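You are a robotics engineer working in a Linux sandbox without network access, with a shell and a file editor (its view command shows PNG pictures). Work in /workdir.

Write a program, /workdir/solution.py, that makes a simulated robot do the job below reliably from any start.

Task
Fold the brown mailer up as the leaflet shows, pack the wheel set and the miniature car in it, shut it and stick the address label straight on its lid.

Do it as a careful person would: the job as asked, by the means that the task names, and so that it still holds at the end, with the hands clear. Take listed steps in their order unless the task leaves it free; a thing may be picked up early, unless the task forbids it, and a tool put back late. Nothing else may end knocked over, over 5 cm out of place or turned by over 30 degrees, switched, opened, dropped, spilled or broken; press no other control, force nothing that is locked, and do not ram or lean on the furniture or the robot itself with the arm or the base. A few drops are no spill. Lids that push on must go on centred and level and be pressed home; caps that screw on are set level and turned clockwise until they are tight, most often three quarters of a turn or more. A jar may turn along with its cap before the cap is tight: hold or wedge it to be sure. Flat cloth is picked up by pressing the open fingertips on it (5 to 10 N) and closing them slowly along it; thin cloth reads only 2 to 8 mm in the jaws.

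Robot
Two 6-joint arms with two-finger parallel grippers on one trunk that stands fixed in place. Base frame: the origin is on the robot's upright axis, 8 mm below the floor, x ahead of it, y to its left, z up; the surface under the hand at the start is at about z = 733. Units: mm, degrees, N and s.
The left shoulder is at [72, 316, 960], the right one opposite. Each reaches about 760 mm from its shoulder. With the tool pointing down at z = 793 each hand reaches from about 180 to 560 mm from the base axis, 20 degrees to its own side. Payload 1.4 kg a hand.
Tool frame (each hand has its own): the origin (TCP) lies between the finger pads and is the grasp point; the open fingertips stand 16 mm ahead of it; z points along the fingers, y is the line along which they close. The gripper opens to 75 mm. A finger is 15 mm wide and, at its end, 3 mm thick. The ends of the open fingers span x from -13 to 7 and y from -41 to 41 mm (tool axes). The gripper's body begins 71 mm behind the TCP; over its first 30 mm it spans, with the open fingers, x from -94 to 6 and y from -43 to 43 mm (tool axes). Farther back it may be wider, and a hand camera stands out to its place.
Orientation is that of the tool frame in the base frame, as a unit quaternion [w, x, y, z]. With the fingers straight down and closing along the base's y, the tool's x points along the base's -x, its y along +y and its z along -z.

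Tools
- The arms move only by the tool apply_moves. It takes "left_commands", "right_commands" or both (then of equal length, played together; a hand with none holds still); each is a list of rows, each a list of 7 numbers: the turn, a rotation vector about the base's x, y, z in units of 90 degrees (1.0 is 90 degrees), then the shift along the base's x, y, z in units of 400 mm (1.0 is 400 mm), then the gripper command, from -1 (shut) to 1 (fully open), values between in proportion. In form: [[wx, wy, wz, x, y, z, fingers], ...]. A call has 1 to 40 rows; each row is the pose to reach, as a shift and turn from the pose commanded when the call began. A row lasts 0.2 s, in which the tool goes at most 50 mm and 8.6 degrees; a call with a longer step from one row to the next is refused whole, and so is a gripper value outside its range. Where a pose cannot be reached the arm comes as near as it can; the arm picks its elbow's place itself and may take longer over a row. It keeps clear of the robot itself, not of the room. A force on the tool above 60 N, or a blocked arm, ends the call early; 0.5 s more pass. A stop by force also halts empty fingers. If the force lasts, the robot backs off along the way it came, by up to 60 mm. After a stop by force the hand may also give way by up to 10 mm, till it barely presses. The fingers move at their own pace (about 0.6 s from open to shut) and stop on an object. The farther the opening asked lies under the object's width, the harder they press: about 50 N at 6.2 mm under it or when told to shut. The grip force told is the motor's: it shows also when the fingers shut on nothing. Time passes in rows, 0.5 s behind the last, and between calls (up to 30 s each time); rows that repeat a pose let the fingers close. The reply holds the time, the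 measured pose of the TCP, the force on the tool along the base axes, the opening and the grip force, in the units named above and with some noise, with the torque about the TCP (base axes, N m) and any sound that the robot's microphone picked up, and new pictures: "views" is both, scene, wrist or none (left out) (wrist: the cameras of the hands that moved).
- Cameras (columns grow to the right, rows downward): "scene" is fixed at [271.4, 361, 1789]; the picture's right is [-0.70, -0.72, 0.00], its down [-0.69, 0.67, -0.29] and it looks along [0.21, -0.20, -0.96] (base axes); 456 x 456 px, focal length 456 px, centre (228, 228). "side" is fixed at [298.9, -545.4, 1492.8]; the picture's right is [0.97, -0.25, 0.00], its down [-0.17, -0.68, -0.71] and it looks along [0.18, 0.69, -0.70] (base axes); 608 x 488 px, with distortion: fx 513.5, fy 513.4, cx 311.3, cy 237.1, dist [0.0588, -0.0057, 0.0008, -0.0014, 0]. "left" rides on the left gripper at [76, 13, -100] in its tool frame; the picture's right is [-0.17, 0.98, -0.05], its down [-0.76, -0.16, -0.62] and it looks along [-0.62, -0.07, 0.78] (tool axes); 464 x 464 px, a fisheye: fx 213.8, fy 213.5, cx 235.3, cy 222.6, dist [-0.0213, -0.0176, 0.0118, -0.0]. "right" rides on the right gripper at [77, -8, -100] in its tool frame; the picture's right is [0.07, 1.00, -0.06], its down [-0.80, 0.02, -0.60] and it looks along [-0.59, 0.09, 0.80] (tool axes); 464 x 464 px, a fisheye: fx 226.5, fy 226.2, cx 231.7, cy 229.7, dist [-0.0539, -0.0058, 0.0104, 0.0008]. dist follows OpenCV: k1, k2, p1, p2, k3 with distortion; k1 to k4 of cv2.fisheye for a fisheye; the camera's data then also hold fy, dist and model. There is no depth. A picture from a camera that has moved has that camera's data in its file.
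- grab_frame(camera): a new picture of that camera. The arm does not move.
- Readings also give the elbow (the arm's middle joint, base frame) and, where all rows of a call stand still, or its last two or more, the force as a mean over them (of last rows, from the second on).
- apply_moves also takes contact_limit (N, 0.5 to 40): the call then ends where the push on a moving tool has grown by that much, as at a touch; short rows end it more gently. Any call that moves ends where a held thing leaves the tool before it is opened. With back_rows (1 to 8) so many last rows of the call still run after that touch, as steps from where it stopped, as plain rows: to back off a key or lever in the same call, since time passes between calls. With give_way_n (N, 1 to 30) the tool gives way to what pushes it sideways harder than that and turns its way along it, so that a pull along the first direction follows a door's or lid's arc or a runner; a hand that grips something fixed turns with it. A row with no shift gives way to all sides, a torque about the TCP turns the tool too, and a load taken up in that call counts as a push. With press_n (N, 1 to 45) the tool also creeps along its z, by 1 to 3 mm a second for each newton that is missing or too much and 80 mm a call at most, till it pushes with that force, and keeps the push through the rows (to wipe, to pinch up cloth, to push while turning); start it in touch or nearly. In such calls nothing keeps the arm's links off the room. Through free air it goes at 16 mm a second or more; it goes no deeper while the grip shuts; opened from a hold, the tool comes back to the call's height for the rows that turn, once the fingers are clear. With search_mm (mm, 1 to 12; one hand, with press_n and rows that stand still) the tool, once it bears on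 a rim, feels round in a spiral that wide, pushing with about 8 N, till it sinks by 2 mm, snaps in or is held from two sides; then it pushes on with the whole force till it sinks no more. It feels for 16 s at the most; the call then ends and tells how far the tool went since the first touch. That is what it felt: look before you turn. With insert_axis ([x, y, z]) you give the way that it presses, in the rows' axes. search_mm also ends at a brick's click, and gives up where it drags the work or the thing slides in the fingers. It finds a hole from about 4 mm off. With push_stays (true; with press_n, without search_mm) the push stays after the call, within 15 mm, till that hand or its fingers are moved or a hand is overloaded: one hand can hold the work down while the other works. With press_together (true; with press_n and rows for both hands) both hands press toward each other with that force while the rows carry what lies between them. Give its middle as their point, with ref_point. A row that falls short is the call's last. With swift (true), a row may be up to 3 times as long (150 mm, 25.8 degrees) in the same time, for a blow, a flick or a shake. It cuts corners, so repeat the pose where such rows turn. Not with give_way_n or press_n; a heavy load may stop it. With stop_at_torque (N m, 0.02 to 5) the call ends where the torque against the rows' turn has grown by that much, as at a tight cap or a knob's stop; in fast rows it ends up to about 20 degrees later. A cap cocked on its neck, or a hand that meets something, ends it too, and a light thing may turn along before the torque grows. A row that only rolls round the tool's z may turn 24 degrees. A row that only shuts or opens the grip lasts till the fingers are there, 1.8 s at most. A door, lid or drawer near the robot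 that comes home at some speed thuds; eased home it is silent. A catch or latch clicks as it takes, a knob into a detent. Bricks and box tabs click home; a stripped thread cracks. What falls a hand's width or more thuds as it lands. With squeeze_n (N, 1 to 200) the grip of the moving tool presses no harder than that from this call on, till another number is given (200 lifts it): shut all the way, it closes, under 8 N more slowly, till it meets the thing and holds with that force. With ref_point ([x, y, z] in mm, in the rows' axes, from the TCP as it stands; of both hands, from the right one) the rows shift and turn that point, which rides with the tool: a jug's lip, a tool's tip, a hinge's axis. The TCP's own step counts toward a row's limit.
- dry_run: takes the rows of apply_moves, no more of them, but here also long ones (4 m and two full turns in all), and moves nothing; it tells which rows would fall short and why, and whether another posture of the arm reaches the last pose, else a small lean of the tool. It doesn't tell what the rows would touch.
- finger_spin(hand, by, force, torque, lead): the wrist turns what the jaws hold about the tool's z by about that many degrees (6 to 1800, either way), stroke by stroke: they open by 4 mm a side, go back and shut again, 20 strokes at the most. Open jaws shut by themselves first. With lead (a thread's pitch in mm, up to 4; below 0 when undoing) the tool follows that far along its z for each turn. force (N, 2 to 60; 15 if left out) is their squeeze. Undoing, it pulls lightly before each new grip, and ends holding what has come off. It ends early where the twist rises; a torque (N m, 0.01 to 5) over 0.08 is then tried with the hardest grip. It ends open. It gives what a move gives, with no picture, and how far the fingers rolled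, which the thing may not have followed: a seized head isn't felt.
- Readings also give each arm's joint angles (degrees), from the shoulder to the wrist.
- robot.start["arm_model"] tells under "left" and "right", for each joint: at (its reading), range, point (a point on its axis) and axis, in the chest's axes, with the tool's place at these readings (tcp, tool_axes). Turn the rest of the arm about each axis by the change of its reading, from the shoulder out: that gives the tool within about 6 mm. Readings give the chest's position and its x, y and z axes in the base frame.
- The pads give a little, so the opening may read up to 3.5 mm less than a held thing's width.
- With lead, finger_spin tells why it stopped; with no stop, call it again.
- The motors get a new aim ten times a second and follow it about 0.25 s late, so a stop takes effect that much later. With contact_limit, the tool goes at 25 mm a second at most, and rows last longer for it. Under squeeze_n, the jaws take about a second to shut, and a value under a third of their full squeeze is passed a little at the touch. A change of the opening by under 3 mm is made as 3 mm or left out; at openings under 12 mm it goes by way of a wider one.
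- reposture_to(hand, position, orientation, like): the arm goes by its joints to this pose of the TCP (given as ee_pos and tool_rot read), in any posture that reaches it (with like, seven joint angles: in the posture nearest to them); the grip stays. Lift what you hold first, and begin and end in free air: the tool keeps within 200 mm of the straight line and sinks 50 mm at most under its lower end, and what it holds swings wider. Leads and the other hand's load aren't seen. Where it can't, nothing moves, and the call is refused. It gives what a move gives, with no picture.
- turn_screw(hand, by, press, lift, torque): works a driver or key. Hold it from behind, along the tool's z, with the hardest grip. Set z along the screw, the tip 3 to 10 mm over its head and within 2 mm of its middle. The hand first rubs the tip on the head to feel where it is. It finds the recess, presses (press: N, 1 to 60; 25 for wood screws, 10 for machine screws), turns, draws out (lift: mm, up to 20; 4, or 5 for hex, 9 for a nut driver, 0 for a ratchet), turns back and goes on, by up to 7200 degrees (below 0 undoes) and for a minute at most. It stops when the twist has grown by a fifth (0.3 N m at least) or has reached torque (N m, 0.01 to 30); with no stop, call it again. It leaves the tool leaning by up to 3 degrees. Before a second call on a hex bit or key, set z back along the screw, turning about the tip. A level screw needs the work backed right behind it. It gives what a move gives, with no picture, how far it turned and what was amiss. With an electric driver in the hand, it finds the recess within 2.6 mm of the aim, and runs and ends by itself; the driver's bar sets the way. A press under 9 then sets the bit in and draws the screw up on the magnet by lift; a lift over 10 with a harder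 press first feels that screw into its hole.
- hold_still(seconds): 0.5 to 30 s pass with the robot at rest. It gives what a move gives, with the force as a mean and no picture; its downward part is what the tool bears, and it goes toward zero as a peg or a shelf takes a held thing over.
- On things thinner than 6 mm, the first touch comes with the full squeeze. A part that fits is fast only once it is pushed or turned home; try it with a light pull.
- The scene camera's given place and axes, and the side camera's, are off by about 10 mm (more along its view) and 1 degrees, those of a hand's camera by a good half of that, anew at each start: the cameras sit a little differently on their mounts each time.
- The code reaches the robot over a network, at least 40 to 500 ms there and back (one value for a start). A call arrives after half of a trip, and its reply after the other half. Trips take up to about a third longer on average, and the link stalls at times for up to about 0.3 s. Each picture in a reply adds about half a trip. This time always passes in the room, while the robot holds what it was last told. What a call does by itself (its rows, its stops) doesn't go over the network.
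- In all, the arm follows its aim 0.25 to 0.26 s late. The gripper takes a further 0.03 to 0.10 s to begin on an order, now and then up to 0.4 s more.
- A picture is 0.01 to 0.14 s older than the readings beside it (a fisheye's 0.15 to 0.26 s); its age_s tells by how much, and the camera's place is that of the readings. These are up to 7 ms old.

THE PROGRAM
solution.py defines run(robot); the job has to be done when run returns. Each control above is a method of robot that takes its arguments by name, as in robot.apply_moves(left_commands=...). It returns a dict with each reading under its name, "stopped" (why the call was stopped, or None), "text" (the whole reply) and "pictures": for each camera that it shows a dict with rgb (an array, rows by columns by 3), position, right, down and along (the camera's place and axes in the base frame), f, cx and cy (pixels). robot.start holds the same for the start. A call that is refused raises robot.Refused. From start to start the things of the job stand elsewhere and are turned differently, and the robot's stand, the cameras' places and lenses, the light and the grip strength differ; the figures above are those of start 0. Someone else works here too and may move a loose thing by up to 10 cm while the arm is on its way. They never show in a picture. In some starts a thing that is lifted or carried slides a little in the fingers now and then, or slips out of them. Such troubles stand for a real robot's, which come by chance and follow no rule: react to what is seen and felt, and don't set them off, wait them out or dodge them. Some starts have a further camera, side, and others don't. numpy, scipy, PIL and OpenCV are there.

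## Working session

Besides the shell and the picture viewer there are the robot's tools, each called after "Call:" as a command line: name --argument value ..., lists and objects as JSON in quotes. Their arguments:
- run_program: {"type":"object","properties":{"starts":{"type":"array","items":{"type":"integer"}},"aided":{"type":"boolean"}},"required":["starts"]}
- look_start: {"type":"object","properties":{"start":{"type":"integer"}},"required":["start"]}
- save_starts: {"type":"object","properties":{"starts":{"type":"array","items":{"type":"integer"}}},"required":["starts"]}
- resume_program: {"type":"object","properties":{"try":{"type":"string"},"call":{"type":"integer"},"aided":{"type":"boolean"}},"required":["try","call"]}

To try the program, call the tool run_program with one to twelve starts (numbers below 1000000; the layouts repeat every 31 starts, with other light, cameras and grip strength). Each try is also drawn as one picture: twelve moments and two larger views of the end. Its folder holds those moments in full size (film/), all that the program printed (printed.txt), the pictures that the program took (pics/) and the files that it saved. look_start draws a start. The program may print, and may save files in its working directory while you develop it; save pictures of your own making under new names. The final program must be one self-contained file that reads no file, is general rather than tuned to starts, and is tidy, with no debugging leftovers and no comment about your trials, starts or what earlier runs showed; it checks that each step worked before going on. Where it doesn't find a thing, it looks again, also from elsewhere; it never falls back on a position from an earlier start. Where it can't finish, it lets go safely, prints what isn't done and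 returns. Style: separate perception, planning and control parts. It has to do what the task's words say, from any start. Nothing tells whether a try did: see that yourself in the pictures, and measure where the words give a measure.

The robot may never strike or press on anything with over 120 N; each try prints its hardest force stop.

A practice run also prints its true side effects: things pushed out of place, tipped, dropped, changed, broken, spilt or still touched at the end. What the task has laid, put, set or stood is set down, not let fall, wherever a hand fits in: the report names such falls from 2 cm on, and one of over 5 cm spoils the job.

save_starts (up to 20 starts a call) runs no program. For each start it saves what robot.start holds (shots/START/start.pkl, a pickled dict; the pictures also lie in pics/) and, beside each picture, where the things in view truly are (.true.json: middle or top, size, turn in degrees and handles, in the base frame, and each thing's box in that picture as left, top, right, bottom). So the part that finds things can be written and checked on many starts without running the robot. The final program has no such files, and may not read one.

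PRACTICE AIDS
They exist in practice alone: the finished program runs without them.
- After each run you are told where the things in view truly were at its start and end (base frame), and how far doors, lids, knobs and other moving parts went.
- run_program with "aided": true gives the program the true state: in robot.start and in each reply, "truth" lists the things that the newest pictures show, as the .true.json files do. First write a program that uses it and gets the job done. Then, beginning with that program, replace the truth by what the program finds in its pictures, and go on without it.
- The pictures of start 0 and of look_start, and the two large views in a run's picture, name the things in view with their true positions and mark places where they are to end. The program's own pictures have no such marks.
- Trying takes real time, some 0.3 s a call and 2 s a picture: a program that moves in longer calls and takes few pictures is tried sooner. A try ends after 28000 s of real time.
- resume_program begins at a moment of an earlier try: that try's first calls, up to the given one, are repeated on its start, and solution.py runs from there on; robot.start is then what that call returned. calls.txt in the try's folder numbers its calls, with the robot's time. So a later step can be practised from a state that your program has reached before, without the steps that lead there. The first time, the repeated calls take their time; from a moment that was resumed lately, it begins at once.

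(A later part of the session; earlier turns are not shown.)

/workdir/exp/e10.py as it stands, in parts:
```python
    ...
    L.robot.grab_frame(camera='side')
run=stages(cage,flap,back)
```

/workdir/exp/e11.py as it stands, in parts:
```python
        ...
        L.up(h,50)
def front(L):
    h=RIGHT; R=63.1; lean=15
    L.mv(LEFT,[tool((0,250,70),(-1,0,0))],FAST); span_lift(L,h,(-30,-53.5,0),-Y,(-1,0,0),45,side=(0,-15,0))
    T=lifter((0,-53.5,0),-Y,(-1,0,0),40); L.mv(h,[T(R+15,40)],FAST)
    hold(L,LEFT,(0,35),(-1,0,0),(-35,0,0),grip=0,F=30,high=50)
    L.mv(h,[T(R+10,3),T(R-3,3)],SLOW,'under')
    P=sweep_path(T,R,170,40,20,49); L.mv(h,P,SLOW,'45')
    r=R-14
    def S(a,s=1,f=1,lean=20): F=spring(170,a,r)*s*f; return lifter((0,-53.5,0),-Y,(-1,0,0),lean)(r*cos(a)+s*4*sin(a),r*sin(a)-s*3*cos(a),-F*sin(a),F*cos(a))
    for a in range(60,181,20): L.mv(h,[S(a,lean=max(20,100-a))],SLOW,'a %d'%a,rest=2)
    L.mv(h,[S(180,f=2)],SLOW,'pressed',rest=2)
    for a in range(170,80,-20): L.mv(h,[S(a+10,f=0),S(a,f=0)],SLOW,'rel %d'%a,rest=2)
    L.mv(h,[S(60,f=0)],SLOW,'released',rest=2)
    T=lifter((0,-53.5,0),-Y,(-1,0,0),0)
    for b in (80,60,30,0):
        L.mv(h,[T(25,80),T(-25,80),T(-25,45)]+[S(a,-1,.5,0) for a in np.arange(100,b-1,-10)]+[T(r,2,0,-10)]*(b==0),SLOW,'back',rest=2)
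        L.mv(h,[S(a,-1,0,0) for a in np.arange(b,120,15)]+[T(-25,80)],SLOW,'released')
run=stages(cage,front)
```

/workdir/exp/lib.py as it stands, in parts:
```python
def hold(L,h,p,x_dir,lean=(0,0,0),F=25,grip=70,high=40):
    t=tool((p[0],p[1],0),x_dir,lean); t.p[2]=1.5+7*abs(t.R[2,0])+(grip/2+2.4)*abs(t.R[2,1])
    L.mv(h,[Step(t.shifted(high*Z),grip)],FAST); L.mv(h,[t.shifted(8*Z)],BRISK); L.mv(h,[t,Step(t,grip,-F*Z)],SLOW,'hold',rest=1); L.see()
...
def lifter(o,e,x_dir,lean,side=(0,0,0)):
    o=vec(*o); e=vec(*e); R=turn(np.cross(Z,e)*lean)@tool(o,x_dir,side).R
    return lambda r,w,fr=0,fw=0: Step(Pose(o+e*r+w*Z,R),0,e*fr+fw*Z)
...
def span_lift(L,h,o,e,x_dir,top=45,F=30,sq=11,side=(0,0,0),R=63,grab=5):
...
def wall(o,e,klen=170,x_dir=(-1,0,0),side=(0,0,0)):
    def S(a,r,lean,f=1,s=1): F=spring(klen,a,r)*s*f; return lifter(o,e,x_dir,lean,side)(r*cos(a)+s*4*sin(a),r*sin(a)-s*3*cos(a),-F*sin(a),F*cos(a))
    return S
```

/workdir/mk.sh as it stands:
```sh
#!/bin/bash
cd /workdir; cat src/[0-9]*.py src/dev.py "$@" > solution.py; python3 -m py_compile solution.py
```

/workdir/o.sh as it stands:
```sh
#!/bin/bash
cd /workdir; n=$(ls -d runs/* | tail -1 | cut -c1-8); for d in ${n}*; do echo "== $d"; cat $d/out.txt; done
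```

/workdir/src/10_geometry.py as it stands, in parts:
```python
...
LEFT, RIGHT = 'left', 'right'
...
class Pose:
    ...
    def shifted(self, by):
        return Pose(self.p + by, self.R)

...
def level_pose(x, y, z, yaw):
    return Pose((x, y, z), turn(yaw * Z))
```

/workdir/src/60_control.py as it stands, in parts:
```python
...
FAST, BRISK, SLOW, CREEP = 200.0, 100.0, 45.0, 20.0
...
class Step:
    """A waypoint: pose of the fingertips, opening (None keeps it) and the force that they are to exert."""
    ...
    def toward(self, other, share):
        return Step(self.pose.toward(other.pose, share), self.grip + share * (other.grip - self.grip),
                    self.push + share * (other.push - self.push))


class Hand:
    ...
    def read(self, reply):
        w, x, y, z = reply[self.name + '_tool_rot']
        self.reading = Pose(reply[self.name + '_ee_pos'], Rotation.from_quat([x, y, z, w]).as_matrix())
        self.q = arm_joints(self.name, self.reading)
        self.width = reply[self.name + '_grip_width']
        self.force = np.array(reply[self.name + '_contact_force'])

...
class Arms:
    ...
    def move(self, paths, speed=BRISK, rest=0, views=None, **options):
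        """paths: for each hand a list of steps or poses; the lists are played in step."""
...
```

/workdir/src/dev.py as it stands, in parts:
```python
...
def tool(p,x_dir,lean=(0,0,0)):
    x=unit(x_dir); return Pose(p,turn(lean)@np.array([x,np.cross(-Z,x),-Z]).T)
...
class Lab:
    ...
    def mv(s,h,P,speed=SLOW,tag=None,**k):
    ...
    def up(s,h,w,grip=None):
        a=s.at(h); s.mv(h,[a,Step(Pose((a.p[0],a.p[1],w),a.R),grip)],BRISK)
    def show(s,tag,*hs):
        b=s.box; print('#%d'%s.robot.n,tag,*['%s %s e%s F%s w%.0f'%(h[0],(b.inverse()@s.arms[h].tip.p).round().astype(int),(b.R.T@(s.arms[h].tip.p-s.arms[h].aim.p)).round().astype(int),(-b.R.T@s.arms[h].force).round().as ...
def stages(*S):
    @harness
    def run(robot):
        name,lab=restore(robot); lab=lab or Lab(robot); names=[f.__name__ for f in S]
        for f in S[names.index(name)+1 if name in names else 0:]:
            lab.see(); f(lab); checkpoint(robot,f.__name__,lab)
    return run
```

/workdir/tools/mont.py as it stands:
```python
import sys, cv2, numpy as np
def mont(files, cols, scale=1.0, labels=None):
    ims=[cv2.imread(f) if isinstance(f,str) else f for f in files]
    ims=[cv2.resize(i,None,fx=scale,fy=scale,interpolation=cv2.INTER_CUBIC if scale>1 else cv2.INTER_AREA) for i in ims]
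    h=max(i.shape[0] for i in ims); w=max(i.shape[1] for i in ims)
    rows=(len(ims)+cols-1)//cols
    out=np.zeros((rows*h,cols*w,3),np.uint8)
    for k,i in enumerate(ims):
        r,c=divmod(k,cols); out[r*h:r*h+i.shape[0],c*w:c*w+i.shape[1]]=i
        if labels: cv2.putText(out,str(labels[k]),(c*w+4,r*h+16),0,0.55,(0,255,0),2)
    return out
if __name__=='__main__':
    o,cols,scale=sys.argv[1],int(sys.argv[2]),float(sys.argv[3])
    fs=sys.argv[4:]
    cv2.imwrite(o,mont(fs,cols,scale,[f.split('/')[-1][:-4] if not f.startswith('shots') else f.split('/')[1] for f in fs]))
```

```bash
cd /workdir && ./o.sh; d=$(ls -d runs/* | tail -1); python3 tools/mont.py v/a.png 3 0.9 $d/pics/*side.png
```

```text
== runs/019_start8
resumed cage 012_start8 0.10
#10 shut l [  0 247  -1] e[ 0  6 -2] F[ -1  -3 -13] w61 box [394, -3, 720] -1 t0 
#11 rolled l [  0 238  23] e[0 5 1] F[ -1  -2 -30] w58 box [394, -3, 720] -1 t0 flap=49
#14 off l [  0 252  52] e[ 0  2 -2] F[0 1 1] w75 box [394, -3, 720] -1 t0 flap=16
== checkpoint flap call 14 t=36
#18 hold r [  0 -30   3] e[0 0 0] F[  1   0 -25] w0 box [394, -3, 719] -1 t0 flap=16
#19 under l [ -1 268   3] e[-1  1 -1] F[-1 -2  1] w0 box [394, -3, 719] -1 t0 flap=18
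#20 a=10 l [ -1 260  31] e[-1  4 -2] F[ 3  1 -1] w0 box [394, -3, 719] -1 t0 B=3 lid=3 flap=24
#21 a=22 l [  0 235  65] e[ 0  4 -3] F[ 2  1 -1] w0 box [394, -3, 719] -1 t0 B=11 lid=9 flap=26
#22 a=35 l [  1 197  88] e[ 1  6 -4] F[-2 -3  2] w0 box [394, -3, 719] -1 t0 B=23 lid=14 flap=23
#23 a=48 l [  0 151  96] e[ 0  4 -2] F[-2 -4  2] w0 box [394, -3, 719] -1 t0 B=39 lid=12 flap=21
#24 a=60 l [  1 112  89] e[1 3 0] F[-1 -3  0] w0 box [394, -3, 719] -1 t0 B=54 lid=9 flap=21
#25 a=75 l [ 0 78 72] e[0 1 1] F[ 2 -4 -2] w0 box [394, -3, 719] -1 t0 B=72 lid=5 flap=21
#26 a=90 l [ 2 53 61] e[ 2 -4  9] F[ 3 -3 -3] w0 box [394, -3, 719] -1 t0 B=92 lid=2 flap=21
#27 a=110 l [ 2 33 58] e[ 2 -7 10] F[ 1 -3 -3] w0 box [394, -3, 719] -1 t0 B=110 lid=2 flap=21
#28 a=125 l [ 2 18 50] e[  2 -10   7] F[ 2 -2 -3] w0 box [394, -3, 719] -1 t0 B=126 lid=2 flap=21
#29 a=142 l [ 2 10 43] e[ 2 -7 10] F[ 3 -3 -4] w0 box [394, -3, 719] -1 t0 B=136 lid=1 flap=22 lbe=-2 rbe=-2
#31 hold off r [   1 -199   43] e[1 1 0] F[ 1 -1  2] w0 box [394, -3, 719] -1 t0 B=137 flap=22 lbe=-4 rbe=-4
#32 pressed l [ 2 -5 21] e[ 2 -9 18] F[  1   0 -15] w0 box [394, -3, 719] -1 t0 B=160 flap=22 lbe=-68 rbe=-68
#34 released l [-1 74 46] e[-1  0  0] F[1 0 0] w0 box [394, -3, 719] -1 t0 B=89 flap=22 lbe=-36 rbe=-36
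== checkpoint back call 34 t=73
```

View /workdir/v/a.png

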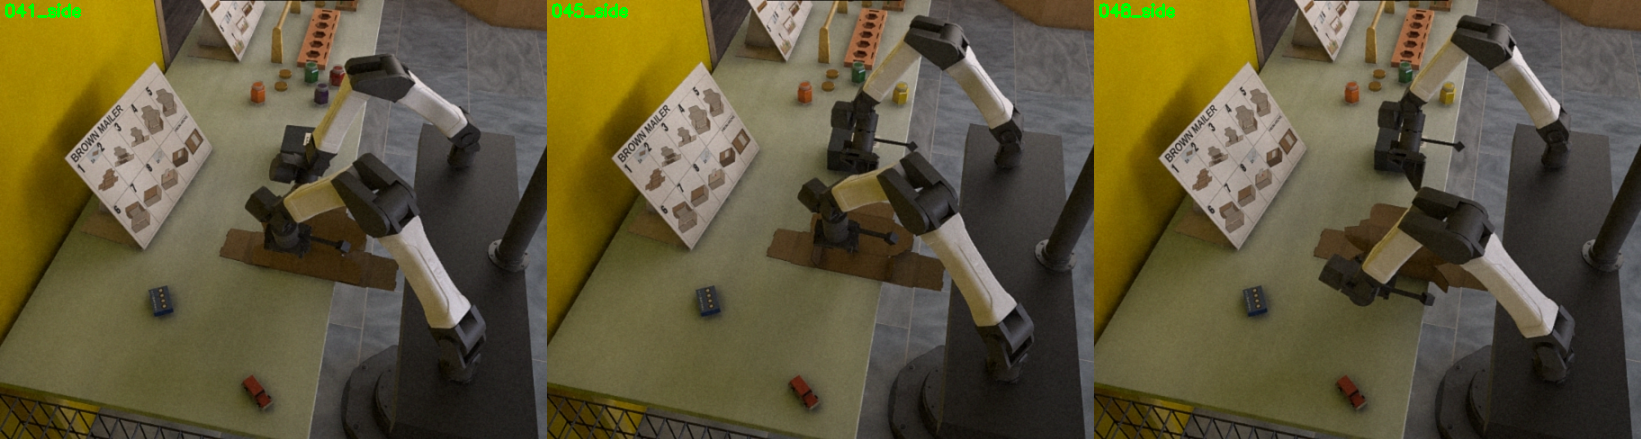

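```bash
cd /workdir
python3 - <<'E'
s=open('exp/e10.py').read()
s=s[:s.index('run=stages')]+'''def front(L):
    h=RIGHT; R=63.1
    L.mv(LEFT,[tool((-20,170,90),(-1,0,0)),tool((-120,150,245),(-1,0,0),(0,-20,0))],FAST)
    span_lift(L,h,(-30,-53.5,0),-Y,(-1,0,0),42,side=(0,-15,0))
    T=lifter((55,-53.5,0),-Y,(-1,0,0),45); L.mv(h,[T(R+15,40)],FAST)
    L.mv(LEFT,[tool((-120,0,245),(-1,0,0),(0,-30,0))],FAST)
    hold(L,LEFT,(-70,20),(-1,0,0),(10,-30,0),grip=0,F=28,high=50)
    L.mv(h,[T(R+10,4),T(R-5,4)],SLOW,'under')
    S=wall((55,-53.5,0),-Y); S2=wall((55,-53.5,0),-Y,x_dir=(-1,-.5,0))
    L.mv(h,[S(20,54,55),S(35,50,60),S(50,47,55),S(70,45,45),S2(90,45,35)],SLOW,'90')
    L.mv(h,[S2(a,45,25) for a in (110,125,140)],SLOW,'140')
    L.mv(h,[S2(155,45,25),S2(170,45,25),S2(180,45,25,2)],SLOW,'pressed',rest=2)
    L.robot.grab_frame(camera='side')
    L.mv(h,[S2(a,47,l,0) for a,l in ((170,25),(150,25),(130,25),(110,30),(90,40),(70,45))],SLOW,'released',rest=3)
    L.mv(h,[tool((0,-220,130),(-1,-.5,0))],FAST); L.up(LEFT,85)
def turn_a(L):
    h=LEFT; t=tool((-30,-53.5,30),(-1,0,0),(0,-8,0))
    L.mv(h,[Step(t.shifted(55*Z),35)],BRISK); L.mv(h,[t,Step(t,0)],BRISK,'pinch',rest=3)
    b0=L.box; goal=level_pose(380,0,L.z,-90)
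    L.arms.move({h:[b0.toward(goal,f)@t for f in np.linspace(0,1,9)[1:]]},BRISK,rest=1); L.box=goal; L.show('turned',h)
    L.mv(h,[Step(t,35)],rest=2); L.mv(h,[t.shifted(60*Z)],BRISK,'off'); L.robot.grab_frame(camera='side')
run=stages(cage,flap,back,front,turn_a)
'''
open('exp/e10.py','w').write(s)
E
./mk.sh exp/lib.py exp/e10.py
```

```text
(no output)
```

Call:
resume_program --try "019_start8" --call 34 --aided true

```text
start 8: the program ran to its end; ended at 101 s after 13 calls; force stops 0; side effects: swap box is still touched; picture: runs/020_start8/film.png
truly, at the start (base frame, mm): brown mailer middle [442.0, -12.0, 719.0], turned -100.0 degrees; wheel set middle [705.0, 207.0, 727.0], turned -59.0 degrees; brown mailer inside top [446.0, -13.0, 721.0], turned -100.0 degrees; miniature car middle [430.0, 376.0, 728.0], turned 141.0 degrees; address label middle [439.0, -373.0, 793.0], turned -86.0 degrees; brown mailer left front ear middle [378.0, 109.0, 719.0], turned to -0.0 degrees (shut 90.0, open 0.0); brown mailer right front ear middle [341.0, -105.0, 719.0], turned to -0.0 degrees (shut 90.0, open 0.0); brown mailer left inner wall middle [474.0, 174.0, 719.0], turned to 0.0 degrees (shut 90.0, open 0.0); brown mailer left wall top middle [469.0, 140.0, 719.0], turned to 0.0 degrees (shut 90.0, open 0.0); brown mailer left outer wall middle [463.0, 106.0, 719.0], turned to -0.0 degrees (shut 90.0, open 0.0); brown mailer right wall top middle [416.0, -165.0, 719.0], turned to 0.0 degrees (shut 90.0, open 0.0); brown mailer right outer wall middle [422.0, -131.0, 719.0], turned to -0.0 degrees (shut 90.0, open 0.0); brown mailer right inner wall middle [410.0, -199.0, 719.0], turned to 0.0 degrees (shut 90.0, open 0.0);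 brown mailer front wall middle [359.0, 2.0, 719.0], turned to 0.0 degrees (shut 90.0, open 0.0); brown mailer right back ear middle [506.0, -134.0, 719.0], turned to 0.0 degrees (shut 90.0, open 0.0); brown mailer left back ear middle [543.0, 80.0, 719.0], turned to 0.0 degrees (shut 90.0, open 0.0)
truly, at the end (base frame, mm): brown mailer middle [393.0, 0.0, 720.0], turned 1.0 degrees; wheel set middle [705.0, 207.0, 727.0], turned -59.0 degrees; brown mailer inside top [392.0, 4.0, 721.0], turned 1.0 degrees; miniature car middle [430.0, 376.0, 728.0], turned 141.0 degrees; address label middle [439.0, -373.0, 793.0], turned -86.0 degrees; brown mailer left outer wall middle [273.0, -2.0, 719.0], turned to -0.5 degrees (shut 90.0, open 0.0); brown mailer left back ear middle [287.0, 72.0, 745.0], turned to -36.4 degrees (shut 90.0, open 0.0); brown mailer left wall top middle [238.0, -3.0, 719.0], turned to -0.0 degrees (shut 90.0, open 0.0); brown mailer back wall middle [391.0, 61.0, 750.0], turned to 75.7 degrees (shut 90.0, open 0.0); brown mailer front wall middle [394.0, -84.0, 727.0], turned to 14.0 degrees (shut 90.0, open 0.0); brown mailer right front ear middle [502.0, -81.0, 727.0], turned to 0.0 degrees (shut 90.0, open 0.0); brown mailer left front ear middle [286.0, -85.0, 727.0], turned to -0.0 degrees (shut 90.0, open 0.0); brown mailer left lid wing middle [291.0, 81.0, 831.0], turned to 0.4 degrees (shut 90.0, open 0.0); brown mailer left inner wall middle [203.0, -4.0, 719.0], turned to 0.0 degrees (shut 90.0, open 0.0); brown mailer lid middle [391.0, 83.0, 831.0], turned to -1.4 degrees (shut 90.0, open 0.0); brown mailer right outer wall middle [512.0, 2.0, 720.0], turned to 0.2 degrees (shut 90.0, open 0.0)
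truly, parts that move: brown mailer left front ear turns from 90 (shut) to 0 (open) degrees: -0 at the start, -0 to -0 on the way, -0 at the end; brown mailer right front ear turns from 90 (shut) to 0 (open) degrees: -0 at the start, -0 to -0 on the way, 0 at the end; brown mailer left inner wall turns from 90 (shut) to 0 (open) degrees: 0 at the start, 0 to 0 on the way, 0 at the end; brown mailer left wall top turns from 90 (shut) to 0 (open) degrees: 0 at the start, 0 to 0 on the way, -0 at the end; brown mailer left outer wall turns from 90 (shut) to 0 (open) degrees: -0 at the start, -0.5 to -0 on the way, -0.5 at the end; brown mailer right wall top turns from 90 (shut) to 0 (open) degrees: 0 at the start, 0 to 0.2 on the way, 0.1 at the end; brown mailer right outer wall turns from 90 (shut) to 0 (open) degrees: -0 at the start, -0 to 0.2 on the way, 0.2 at the end; brown mailer right inner wall turns from 90 (shut) to 0 (open) degrees: 0 at the start, 0 to 0 on the way, 0 at the end
```

```bash
cd /workdir && ./o.sh
```

```text
== runs/020_start8
resumed back 019_start8 0.10
#38 shut r [-32 -83   3] e[-2 -2  1] F[  0   3 -14] w68 box [394, -3, 719] -1 t0 B=89 flap=22 lbe=-36
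#39 rolled r [-34 -72  27] e[-4  2  2] F[  1   4 -33] w64 box [392, 0, 721] 1 t2 B=63 F=46 lid=-6 flap=20 lbe=-36
#42 off r [-31 -89  55] e[-1  2 -1] F[-1 -1  1] w75 box [393, 0, 720] 1 t0 B=76 F=14 lid=-1 flap=20 lbe=-36
#47 ["left hand out of reach, approached as far as the arm can: row 2 (row 2: the arm would meet the robot's body; short by 8.0 mm and 1.0 degrees)"]
Traceback (most recent call last):
  File "solution.py", line 345, in run
    try: body(Tap(robot))
         ~~~~^^^^^^^^^^^^
  File "solution.py", line 405, in run
    lab.see(); f(lab); checkpoint(robot,f.__name__,lab)
               ~^^^^^
  File "solution.py", line 473, in front
    hold(L,LEFT,(-70,20),(-1,0,0),(10,-30,0),grip=0,F=28,high=50)
    ~~~~^^^^^^^^^^^^^^^^^^^^^^^^^^^^^^^^^^^^^^^^^^^^^^^^^^^^^^^^^
  File "solution.py", line 409, in hold
    L.mv(h,[Step(t.shifted(high*Z),grip)],FAST); L.mv(h,[t.shifted(8*Z)],BRISK); L.mv(h,[t,Step(t,grip,-F*Z)],SLOW,'hold',rest=1); L.see()
                                                                                 ~~~~^^^^^^^^^^^^^^^^^^^^^^^^^^^^^^^^^^^^^^^^^^^^
  File "solution.py", line 392, in mv
    r=s.arms.move(out,speed,**k)
  File "solution.py", line 278, in move
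    reply = self.play(commands[first - 1], commands[first:first + MAX_ROWS], options)
  File "solution.py", line 310, in play
    raise Failure('a hand could not reach its place')
<run_path>.Failure: a hand could not reach its place
```

```bash
cd /workdir && ls && cat mk.sh o.sh && wc -l src/*.py exp/*.py tools/*.py
```

```text
__pycache__
cal_off.pkl
exp
mk.sh
o.sh
old
pics
runs
shots
solution.py
src
start0
tools
v
#!/bin/bash
cd /workdir; cat src/[0-9]*.py src/dev.py "$@" > solution.py; python3 -m py_compile solution.py
#!/bin/bash
cd /workdir; n=$(ls -d runs/* | tail -1 | cut -c1-8); for d in ${n}*; do echo "== $d"; cat $d/out.txt; done
   87 src/10_geometry.py
  104 src/20_arm.py
  123 src/60_control.py
   37 src/base0.py
   92 src/dev.py
   33 src/kin0.py
   13 exp/e1.py
   54 exp/e10.py
   44 exp/e11.py
   24 exp/e2.py
   35 exp/e3.py
   25 exp/e4.py
   24 exp/e5.py
   53 exp/e6.py
   27 exp/e7.py
   17 exp/e8.py
   19 exp/e9.py
   28 exp/lib.py
   10 tools/ana.py
   25 tools/avg.py
   72 tools/cal1.py
   31 tools/cal2.py
   28 tools/cal3.py
   43 tools/cal4.py
   25 tools/common.py
   14 tools/flex.py
   15 tools/mont.py
 1102 total
```

```bash
cd /workdir && cat src/10_geometry.py src/20_arm.py src/60_control.py
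```

```text
import cv2
import numpy as np
from scipy.optimize import least_squares
from scipy.spatial.transform import Rotation

# =====================================================================================================
# Geometry
# =====================================================================================================

X, Y, Z = np.eye(3)
LEFT, RIGHT = 'left', 'right'
HANDS = (LEFT, RIGHT)
SIDE = {LEFT: 1, RIGHT: -1}
OTHER = {LEFT: RIGHT, RIGHT: LEFT}


class Failure(Exception):
    """A step that could not be done."""


def vec(*values):
    return np.array(values, float)


def unit(v):
    v = np.asarray(v, float)
    return v / (np.linalg.norm(v, axis=-1, keepdims=True) + 1e-12)


def cos(degrees):
    return np.cos(np.radians(degrees))


def sin(degrees):
    return np.sin(np.radians(degrees))


def bearing(v):
    return np.degrees(np.arctan2(v[1], v[0]))


def wrap(degrees, period=360.0):
    return (degrees + period / 2) % period - period / 2


def turn(rotation_vector):
    """Rotation matrix of a rotation vector in degrees."""
    return cv2.Rodrigues(np.radians(np.asarray(rotation_vector, float)))[0]


def turn_vector(matrix):
    return np.degrees(Rotation.from_matrix(matrix).as_rotvec())


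class Pose:
    """A rigid transform; `pose @ x` applies it to another pose or to points."""

    def __init__(self, p=(0, 0, 0), R=None):
        self.p = np.array(p, float)
        self.R = np.eye(3) if R is None else R

    def __matmul__(self, other):
        if isinstance(other, Pose):
            return Pose(self.R @ other.p + self.p, self.R @ other.R)
        return np.asarray(other, float) @ self.R.T + self.p

    def inverse(self):
        return Pose(-self.R.T @ self.p, self.R.T)

    def shifted(self, by):
        return Pose(self.p + by, self.R)

    def toward(self, other, share):
        return Pose(self.p + share * (other.p - self.p), turn(share * turn_vector(other.R @ self.R.T)) @ self.R)

    def gap(self, other):
        """Distance and angle to another pose."""
        return np.linalg.norm(other.p - self.p), np.linalg.norm(turn_vector(other.R @ self.R.T))

    @property
    def yaw(self):
        return bearing(self.R[:, 0])


def level_pose(x, y, z, yaw):
    return Pose((x, y, z), turn(yaw * Z))


# =====================================================================================================
# Models: the arms
# =====================================================================================================

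SHOULDER_OFFSET, UPPER_ARM, FOREARM, FOREARM_OFFSET, WRIST = 20.0, 264.1, 245.0, 59.9, 73.8
WRIST_TO_TCP = vec(44.0, 0, 166.5)
TCP_TO_TIP = vec(0, 0, 16.0)
JOINT_RANGE = np.array([[-148, 173], [-88, 118], [2, 175], [-88, 88], [2, 178], [-118, 118]], float)
STRETCHED_ELBOW, JOINT_RESERVE = 28.0, 4.0
OPEN = 75.0


def arm_foot(hand):
    return vec(60, 300 * SIDE[hand], 960)


def arm_chain(hand, q):
    """Pose of the TCP, and a point and the axis of each joint, at the joint angles q."""
    s = SIDE[hand]
    r1 = turn(-s * q[0] * Z)
    r2, r3, r4 = (r1 @ turn(pitch * Y) for pitch in np.cumsum(q[1:4]))
    r5 = r4 @ turn(-s * (q[4] - 90) * X)
    r6 = r5 @ turn(-s * q[5] * Z)
    points = np.cumsum([arm_foot(hand), r1[:, 0] * SHOULDER_OFFSET, r2[:, 2] * UPPER_ARM,
                        r3 @ (-FOREARM_OFFSET, 0, FOREARM), r4[:, 2] * WRIST, np.zeros(3)], axis=0)
    axes = np.array([-s * Z, r1[:, 1], r1[:, 1], r1[:, 1], -s * r4[:, 0], -s * r5[:, 2]])
    return Pose(points[4] + r6 @ WRIST_TO_TCP, r6), points, axes


def arm_joints(hand, tcp):
    """Joint angles that give this pose of the TCP; an elbow angle under its range means too far."""
    s = SIDE[hand]
    wrist = tcp.p - tcp.R @ WRIST_TO_TCP - arm_foot(hand)
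    yaw = np.arctan2(wrist[1], wrist[0])
    m = turn(-np.degrees(yaw) * Z) @ tcp.R
    pitch = np.arctan2(m[0, 2], m[2, 2]) % (2 * np.pi)
    out = np.hypot(wrist[0], wrist[1]) - SHOULDER_OFFSET - WRIST * np.sin(pitch)
    up = wrist[2] - WRIST * np.cos(pitch)
    fore = np.hypot(FOREARM, FOREARM_OFFSET)
    stretch = (out ** 2 + up ** 2 - UPPER_ARM ** 2 - fore ** 2) / (2 * UPPER_ARM * fore)
    bend = np.arccos(np.clip(stretch, -1, 1))
    shoulder = np.arctan2(out, up) - np.arctan2(fore * np.sin(bend), UPPER_ARM + fore * np.cos(bend))
    elbow = bend + np.arctan2(FOREARM_OFFSET, FOREARM) - max(stretch - 1, 0)
    return np.degrees([-s * yaw, shoulder, elbow, pitch - shoulder - elbow,
                       np.pi / 2 + s * np.arcsin(np.clip(m[1, 2], -1, 1)), -s * np.arctan2(m[1, 0], m[1, 1])])


def gravity_torques(hand, q):
    """Rough torque of the arm's own weight at each joint, N m."""
    tcp, points, axes = arm_chain(hand, q)
    centres = np.vstack([(points[1:4] + points[2:5]) / 2, points[4] + 20 * tcp.R[:, 2], points[4] + 85 * tcp.R[:, 2]])
    weights = vec(1.3, 1.0, 0.45, 0.4, 0.55) * 9.81e-3
    carried = np.arange(1, 6)[None, :] >= np.arange(6)[:, None]
    levers = ((centres[None] - points[:, None]) * (carried * weights)[..., None]).sum(axis=1)
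    return levers[:, 0] * axes[:, 1] - levers[:, 1] * axes[:, 0]


class ArmErrors:
    """How an arm and its camera truly stand, against what its motors read."""

    OFFSET, SAG, PLAY, FOOT, LEAN, EYE = (slice(a, b) for a, b in ((0, 6), (6, 12), (12, 18), (18, 21), (21, 23), (23, 29)))
    TYPICAL = np.r_[np.zeros(6), 0, 0.05, 0.05, 0.25, 0.1, 0, 0.13, 0.0, 0.0, 0.05, 0.07, 0.09, np.zeros(11)]
    SPREAD = np.r_[0.7, 0.7, 0.7, 2.5, 2.5, 2.5, 1e-3, 0.04, 0.06, 0.3, 0.4, 1e-3, np.full(6, 0.06),
                   6, 6, 6, 0.6, 0.6, 4, 4, 4, 0.35, 0.35, 0.35]

    def __init__(self, hand, values=None):
        self.hand = hand
        self.values = self.TYPICAL.copy() if values is None else values
        lean = turn(np.r_[self.values[self.LEAN], 0])
        self.foot = Pose(arm_foot(hand) - lean @ arm_foot(hand) + self.values[self.FOOT], lean)
        self.eye = Pose(self.values[self.EYE][:3], turn(self.values[self.EYE][3:]))

    def joint_errors(self, load, heading):
        return self.values[self.OFFSET] + self.values[self.SAG] * load - self.values[self.PLAY] * heading

    def true_tcp(self, q, heading, load=None):
        """True pose of the TCP at read joint angles; heading is the way each joint last moved."""
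        load = gravity_torques(self.hand, q) if load is None else load
        return self.foot @ arm_chain(self.hand, q + self.joint_errors(load, heading))[0]

    def true_joints(self, tip):
        return arm_joints(self.hand, self.foot.inverse() @ tip @ Pose(-TCP_TO_TIP))

    def joint_margins(self, tip):
        """Degrees that are left to each joint limit with the fingertips at this pose."""
        q = self.true_joints(tip) - self.values[self.OFFSET]
        return np.r_[q - JOINT_RANGE[:, 0], JOINT_RANGE[:, 1] - q, q[2] - STRETCHED_ELBOW]

    def within_reach(self, tip):
        """The pose itself, or turned about the fingertips as little as the joint limits ask for."""
        if self.joint_margins(tip).min() >= JOINT_RESERVE:
            return tip

        def misfit(lean):
            return np.r_[lean, 8 * np.minimum(self.joint_margins(Pose(tip.p, turn(lean) @ tip.R)) - JOINT_RESERVE, 0)]

        outward = np.cross(unit((tip.p - arm_foot(self.hand)) * (1, 1, 0)), Z)
        first = next((lean for lean in range(2, 70, 4)
                      if self.true_joints(Pose(tip.p, turn(lean * outward) @ tip.R))[2] > STRETCHED_ELBOW), 0)
        leaning = Pose(tip.p, turn(least_squares(misfit, first * outward, max_nfev=15).x) @ tip.R)
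        if self.joint_margins(leaning).min() < 1:
            raise Failure('the %s hand cannot reach %s' % (self.hand, tip.p.round()))
        return leaning

# =====================================================================================================
# Control
# =====================================================================================================

ROW_TIME, MAX_ROWS, ROW_LIMITS = 0.2, 40, (49.0, 8.2)
FAST, BRISK, SLOW, CREEP = 200.0, 100.0, 45.0, 20.0
JOINT_STIFFNESS = np.radians([78, 75, 78, 11, 10.5, 10])
JOINT_GIVE = vec(0.07, 0.06, 0.06, 0.33, 0.33, 0.33)


class Step:
    """A waypoint: pose of the fingertips, opening (None keeps it) and the force that they are to exert."""

    def __init__(self, pose, grip=None, push=(0, 0, 0)):
        self.pose, self.grip, self.push = pose, grip, np.array(push, float)

    def toward(self, other, share):
        return Step(self.pose.toward(other.pose, share), self.grip + share * (other.grip - self.grip),
                    self.push + share * (other.push - self.push))


class Hand:
    """One arm: what it was told and what it reads. Poses are those of the point between the fingertips."""

    def __init__(self, name, reply):
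        self.name = name
        self.errors = ArmErrors(name)
        self.friction = vec(0.17, 0.32, 0.35, 0.3, 0.28, 0.22) * 0.7
        self.heading, self.torque = np.zeros(6), np.zeros(6)
        self.read(reply)
        self.step = Step(self.tip, min(self.width, OPEN))
        self.take_reading_as_aim()

    def read(self, reply):
        w, x, y, z = reply[self.name + '_tool_rot']
        self.reading = Pose(reply[self.name + '_ee_pos'], Rotation.from_quat([x, y, z, w]).as_matrix())
        self.q = arm_joints(self.name, self.reading)
        self.width = reply[self.name + '_grip_width']
        self.force = np.array(reply[self.name + '_contact_force'])

    def take_reading_as_aim(self):
        self.command = self.reading
        self.step = Step(self.tip, self.step.grip)
        self.aimed_q = self.errors.true_joints(self.aim)

    @property
    def aim(self):
        return self.step.pose

    @property
    def tip(self):
        return self.errors.true_tcp(self.q - JOINT_GIVE * self.torque, self.heading) @ Pose(TCP_TO_TIP)

    def command_for(self, step):
        """The TCP pose to ask for: each joint is led by its friction and by the torque that the push needs."""
        q = self.errors.true_joints(self.errors.within_reach(step.pose))
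        self.heading, self.aimed_q = np.clip(self.heading + (q - self.aimed_q) / 0.4, -1, 1), q
        _, points, axes = arm_chain(self.name, q)
        self.torque = np.cross(axes, step.pose.p - points) @ step.push / 1000
        q = q - self.errors.joint_errors(gravity_torques(self.name, q), self.heading) + JOINT_GIVE * self.torque
        self.step = step
        self.command = arm_chain(self.name, q + self.friction * self.heading + self.torque / JOINT_STIFFNESS)[0]
        return Step(self.command, step.grip)


class Arms:
    """Plays fingertip paths on one or both arms."""

    def __init__(self, robot):
        self.robot = robot
        self.hands = {name: Hand(name, robot.start) for name in HANDS}

    def __getitem__(self, name):
        return self.hands[name]

    def move(self, paths, speed=BRISK, rest=0, views=None, **options):
        """paths: for each hand a list of steps or poses; the lists are played in step."""
        commands = [{name: Step(self[name].command, self[name].step.grip) for name in paths}]
        for steps in self.sample(paths, speed, rest):
            last, new = commands[-1], {name: self[name].command_for(steps[name]) for name in paths}
            count = 1 + int(max(max(np.divide(last[name].pose.gap(new[name].pose), ROW_LIMITS)) for name in paths))
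            commands += [{name: last[name].toward(new[name], k / count) for name in paths} for k in range(1, count + 1)]
        for first in range(1, len(commands), MAX_ROWS):
            if views and first + MAX_ROWS >= len(commands):
                options['views'] = views
            reply = self.play(commands[first - 1], commands[first:first + MAX_ROWS], options)
            if reply['stopped']:
                break
        return reply

    def sample(self, paths, speed, rest):
        now = {name: self[name].step for name in paths}
        rows = []
        for index in range(max(map(len, paths.values()))):
            goal, count = dict(now), 1
            for name, path in paths.items():
                if index < len(path):
                    step = path[index] if isinstance(path[index], Step) else Step(path[index])
                    goal[name] = Step(step.pose, now[name].grip if step.grip is None else step.grip, step.push)
                distance, angle = now[name].pose.gap(goal[name].pose)
                count = max(count, distance / (speed * ROW_TIME), angle / min(7.0, speed * ROW_TIME * 0.6),
                            np.linalg.norm(goal[name].push - now[name].push) / 5)
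            count = int(np.ceil(count - 1e-6))
            rows += [{name: now[name].toward(goal[name], k / count) for name in paths} for k in range(1, count + 1)]
            now = goal
        return rows + rows[-1:] * rest

    def play(self, origin, commands, options):
        def row(start, step):
            return np.r_[turn_vector(step.pose.R @ start.R.T) / 90, (step.pose.p - start.p) / 400,
                         np.clip(2 * step.grip / OPEN - 1, -1, 1)].tolist()

        rows = {name + '_commands': [row(origin[name].pose, steps[name]) for steps in commands] for name in origin}
        reply = self.robot.apply_moves(**rows, **options)
        for hand in self.hands.values():
            hand.read(reply)
        if 'out of reach' in reply['text']:
            raise Failure('a hand could not reach its place')
        if reply['stopped']:
            for name in origin:
                self[name].take_reading_as_aim()
        return reply
```

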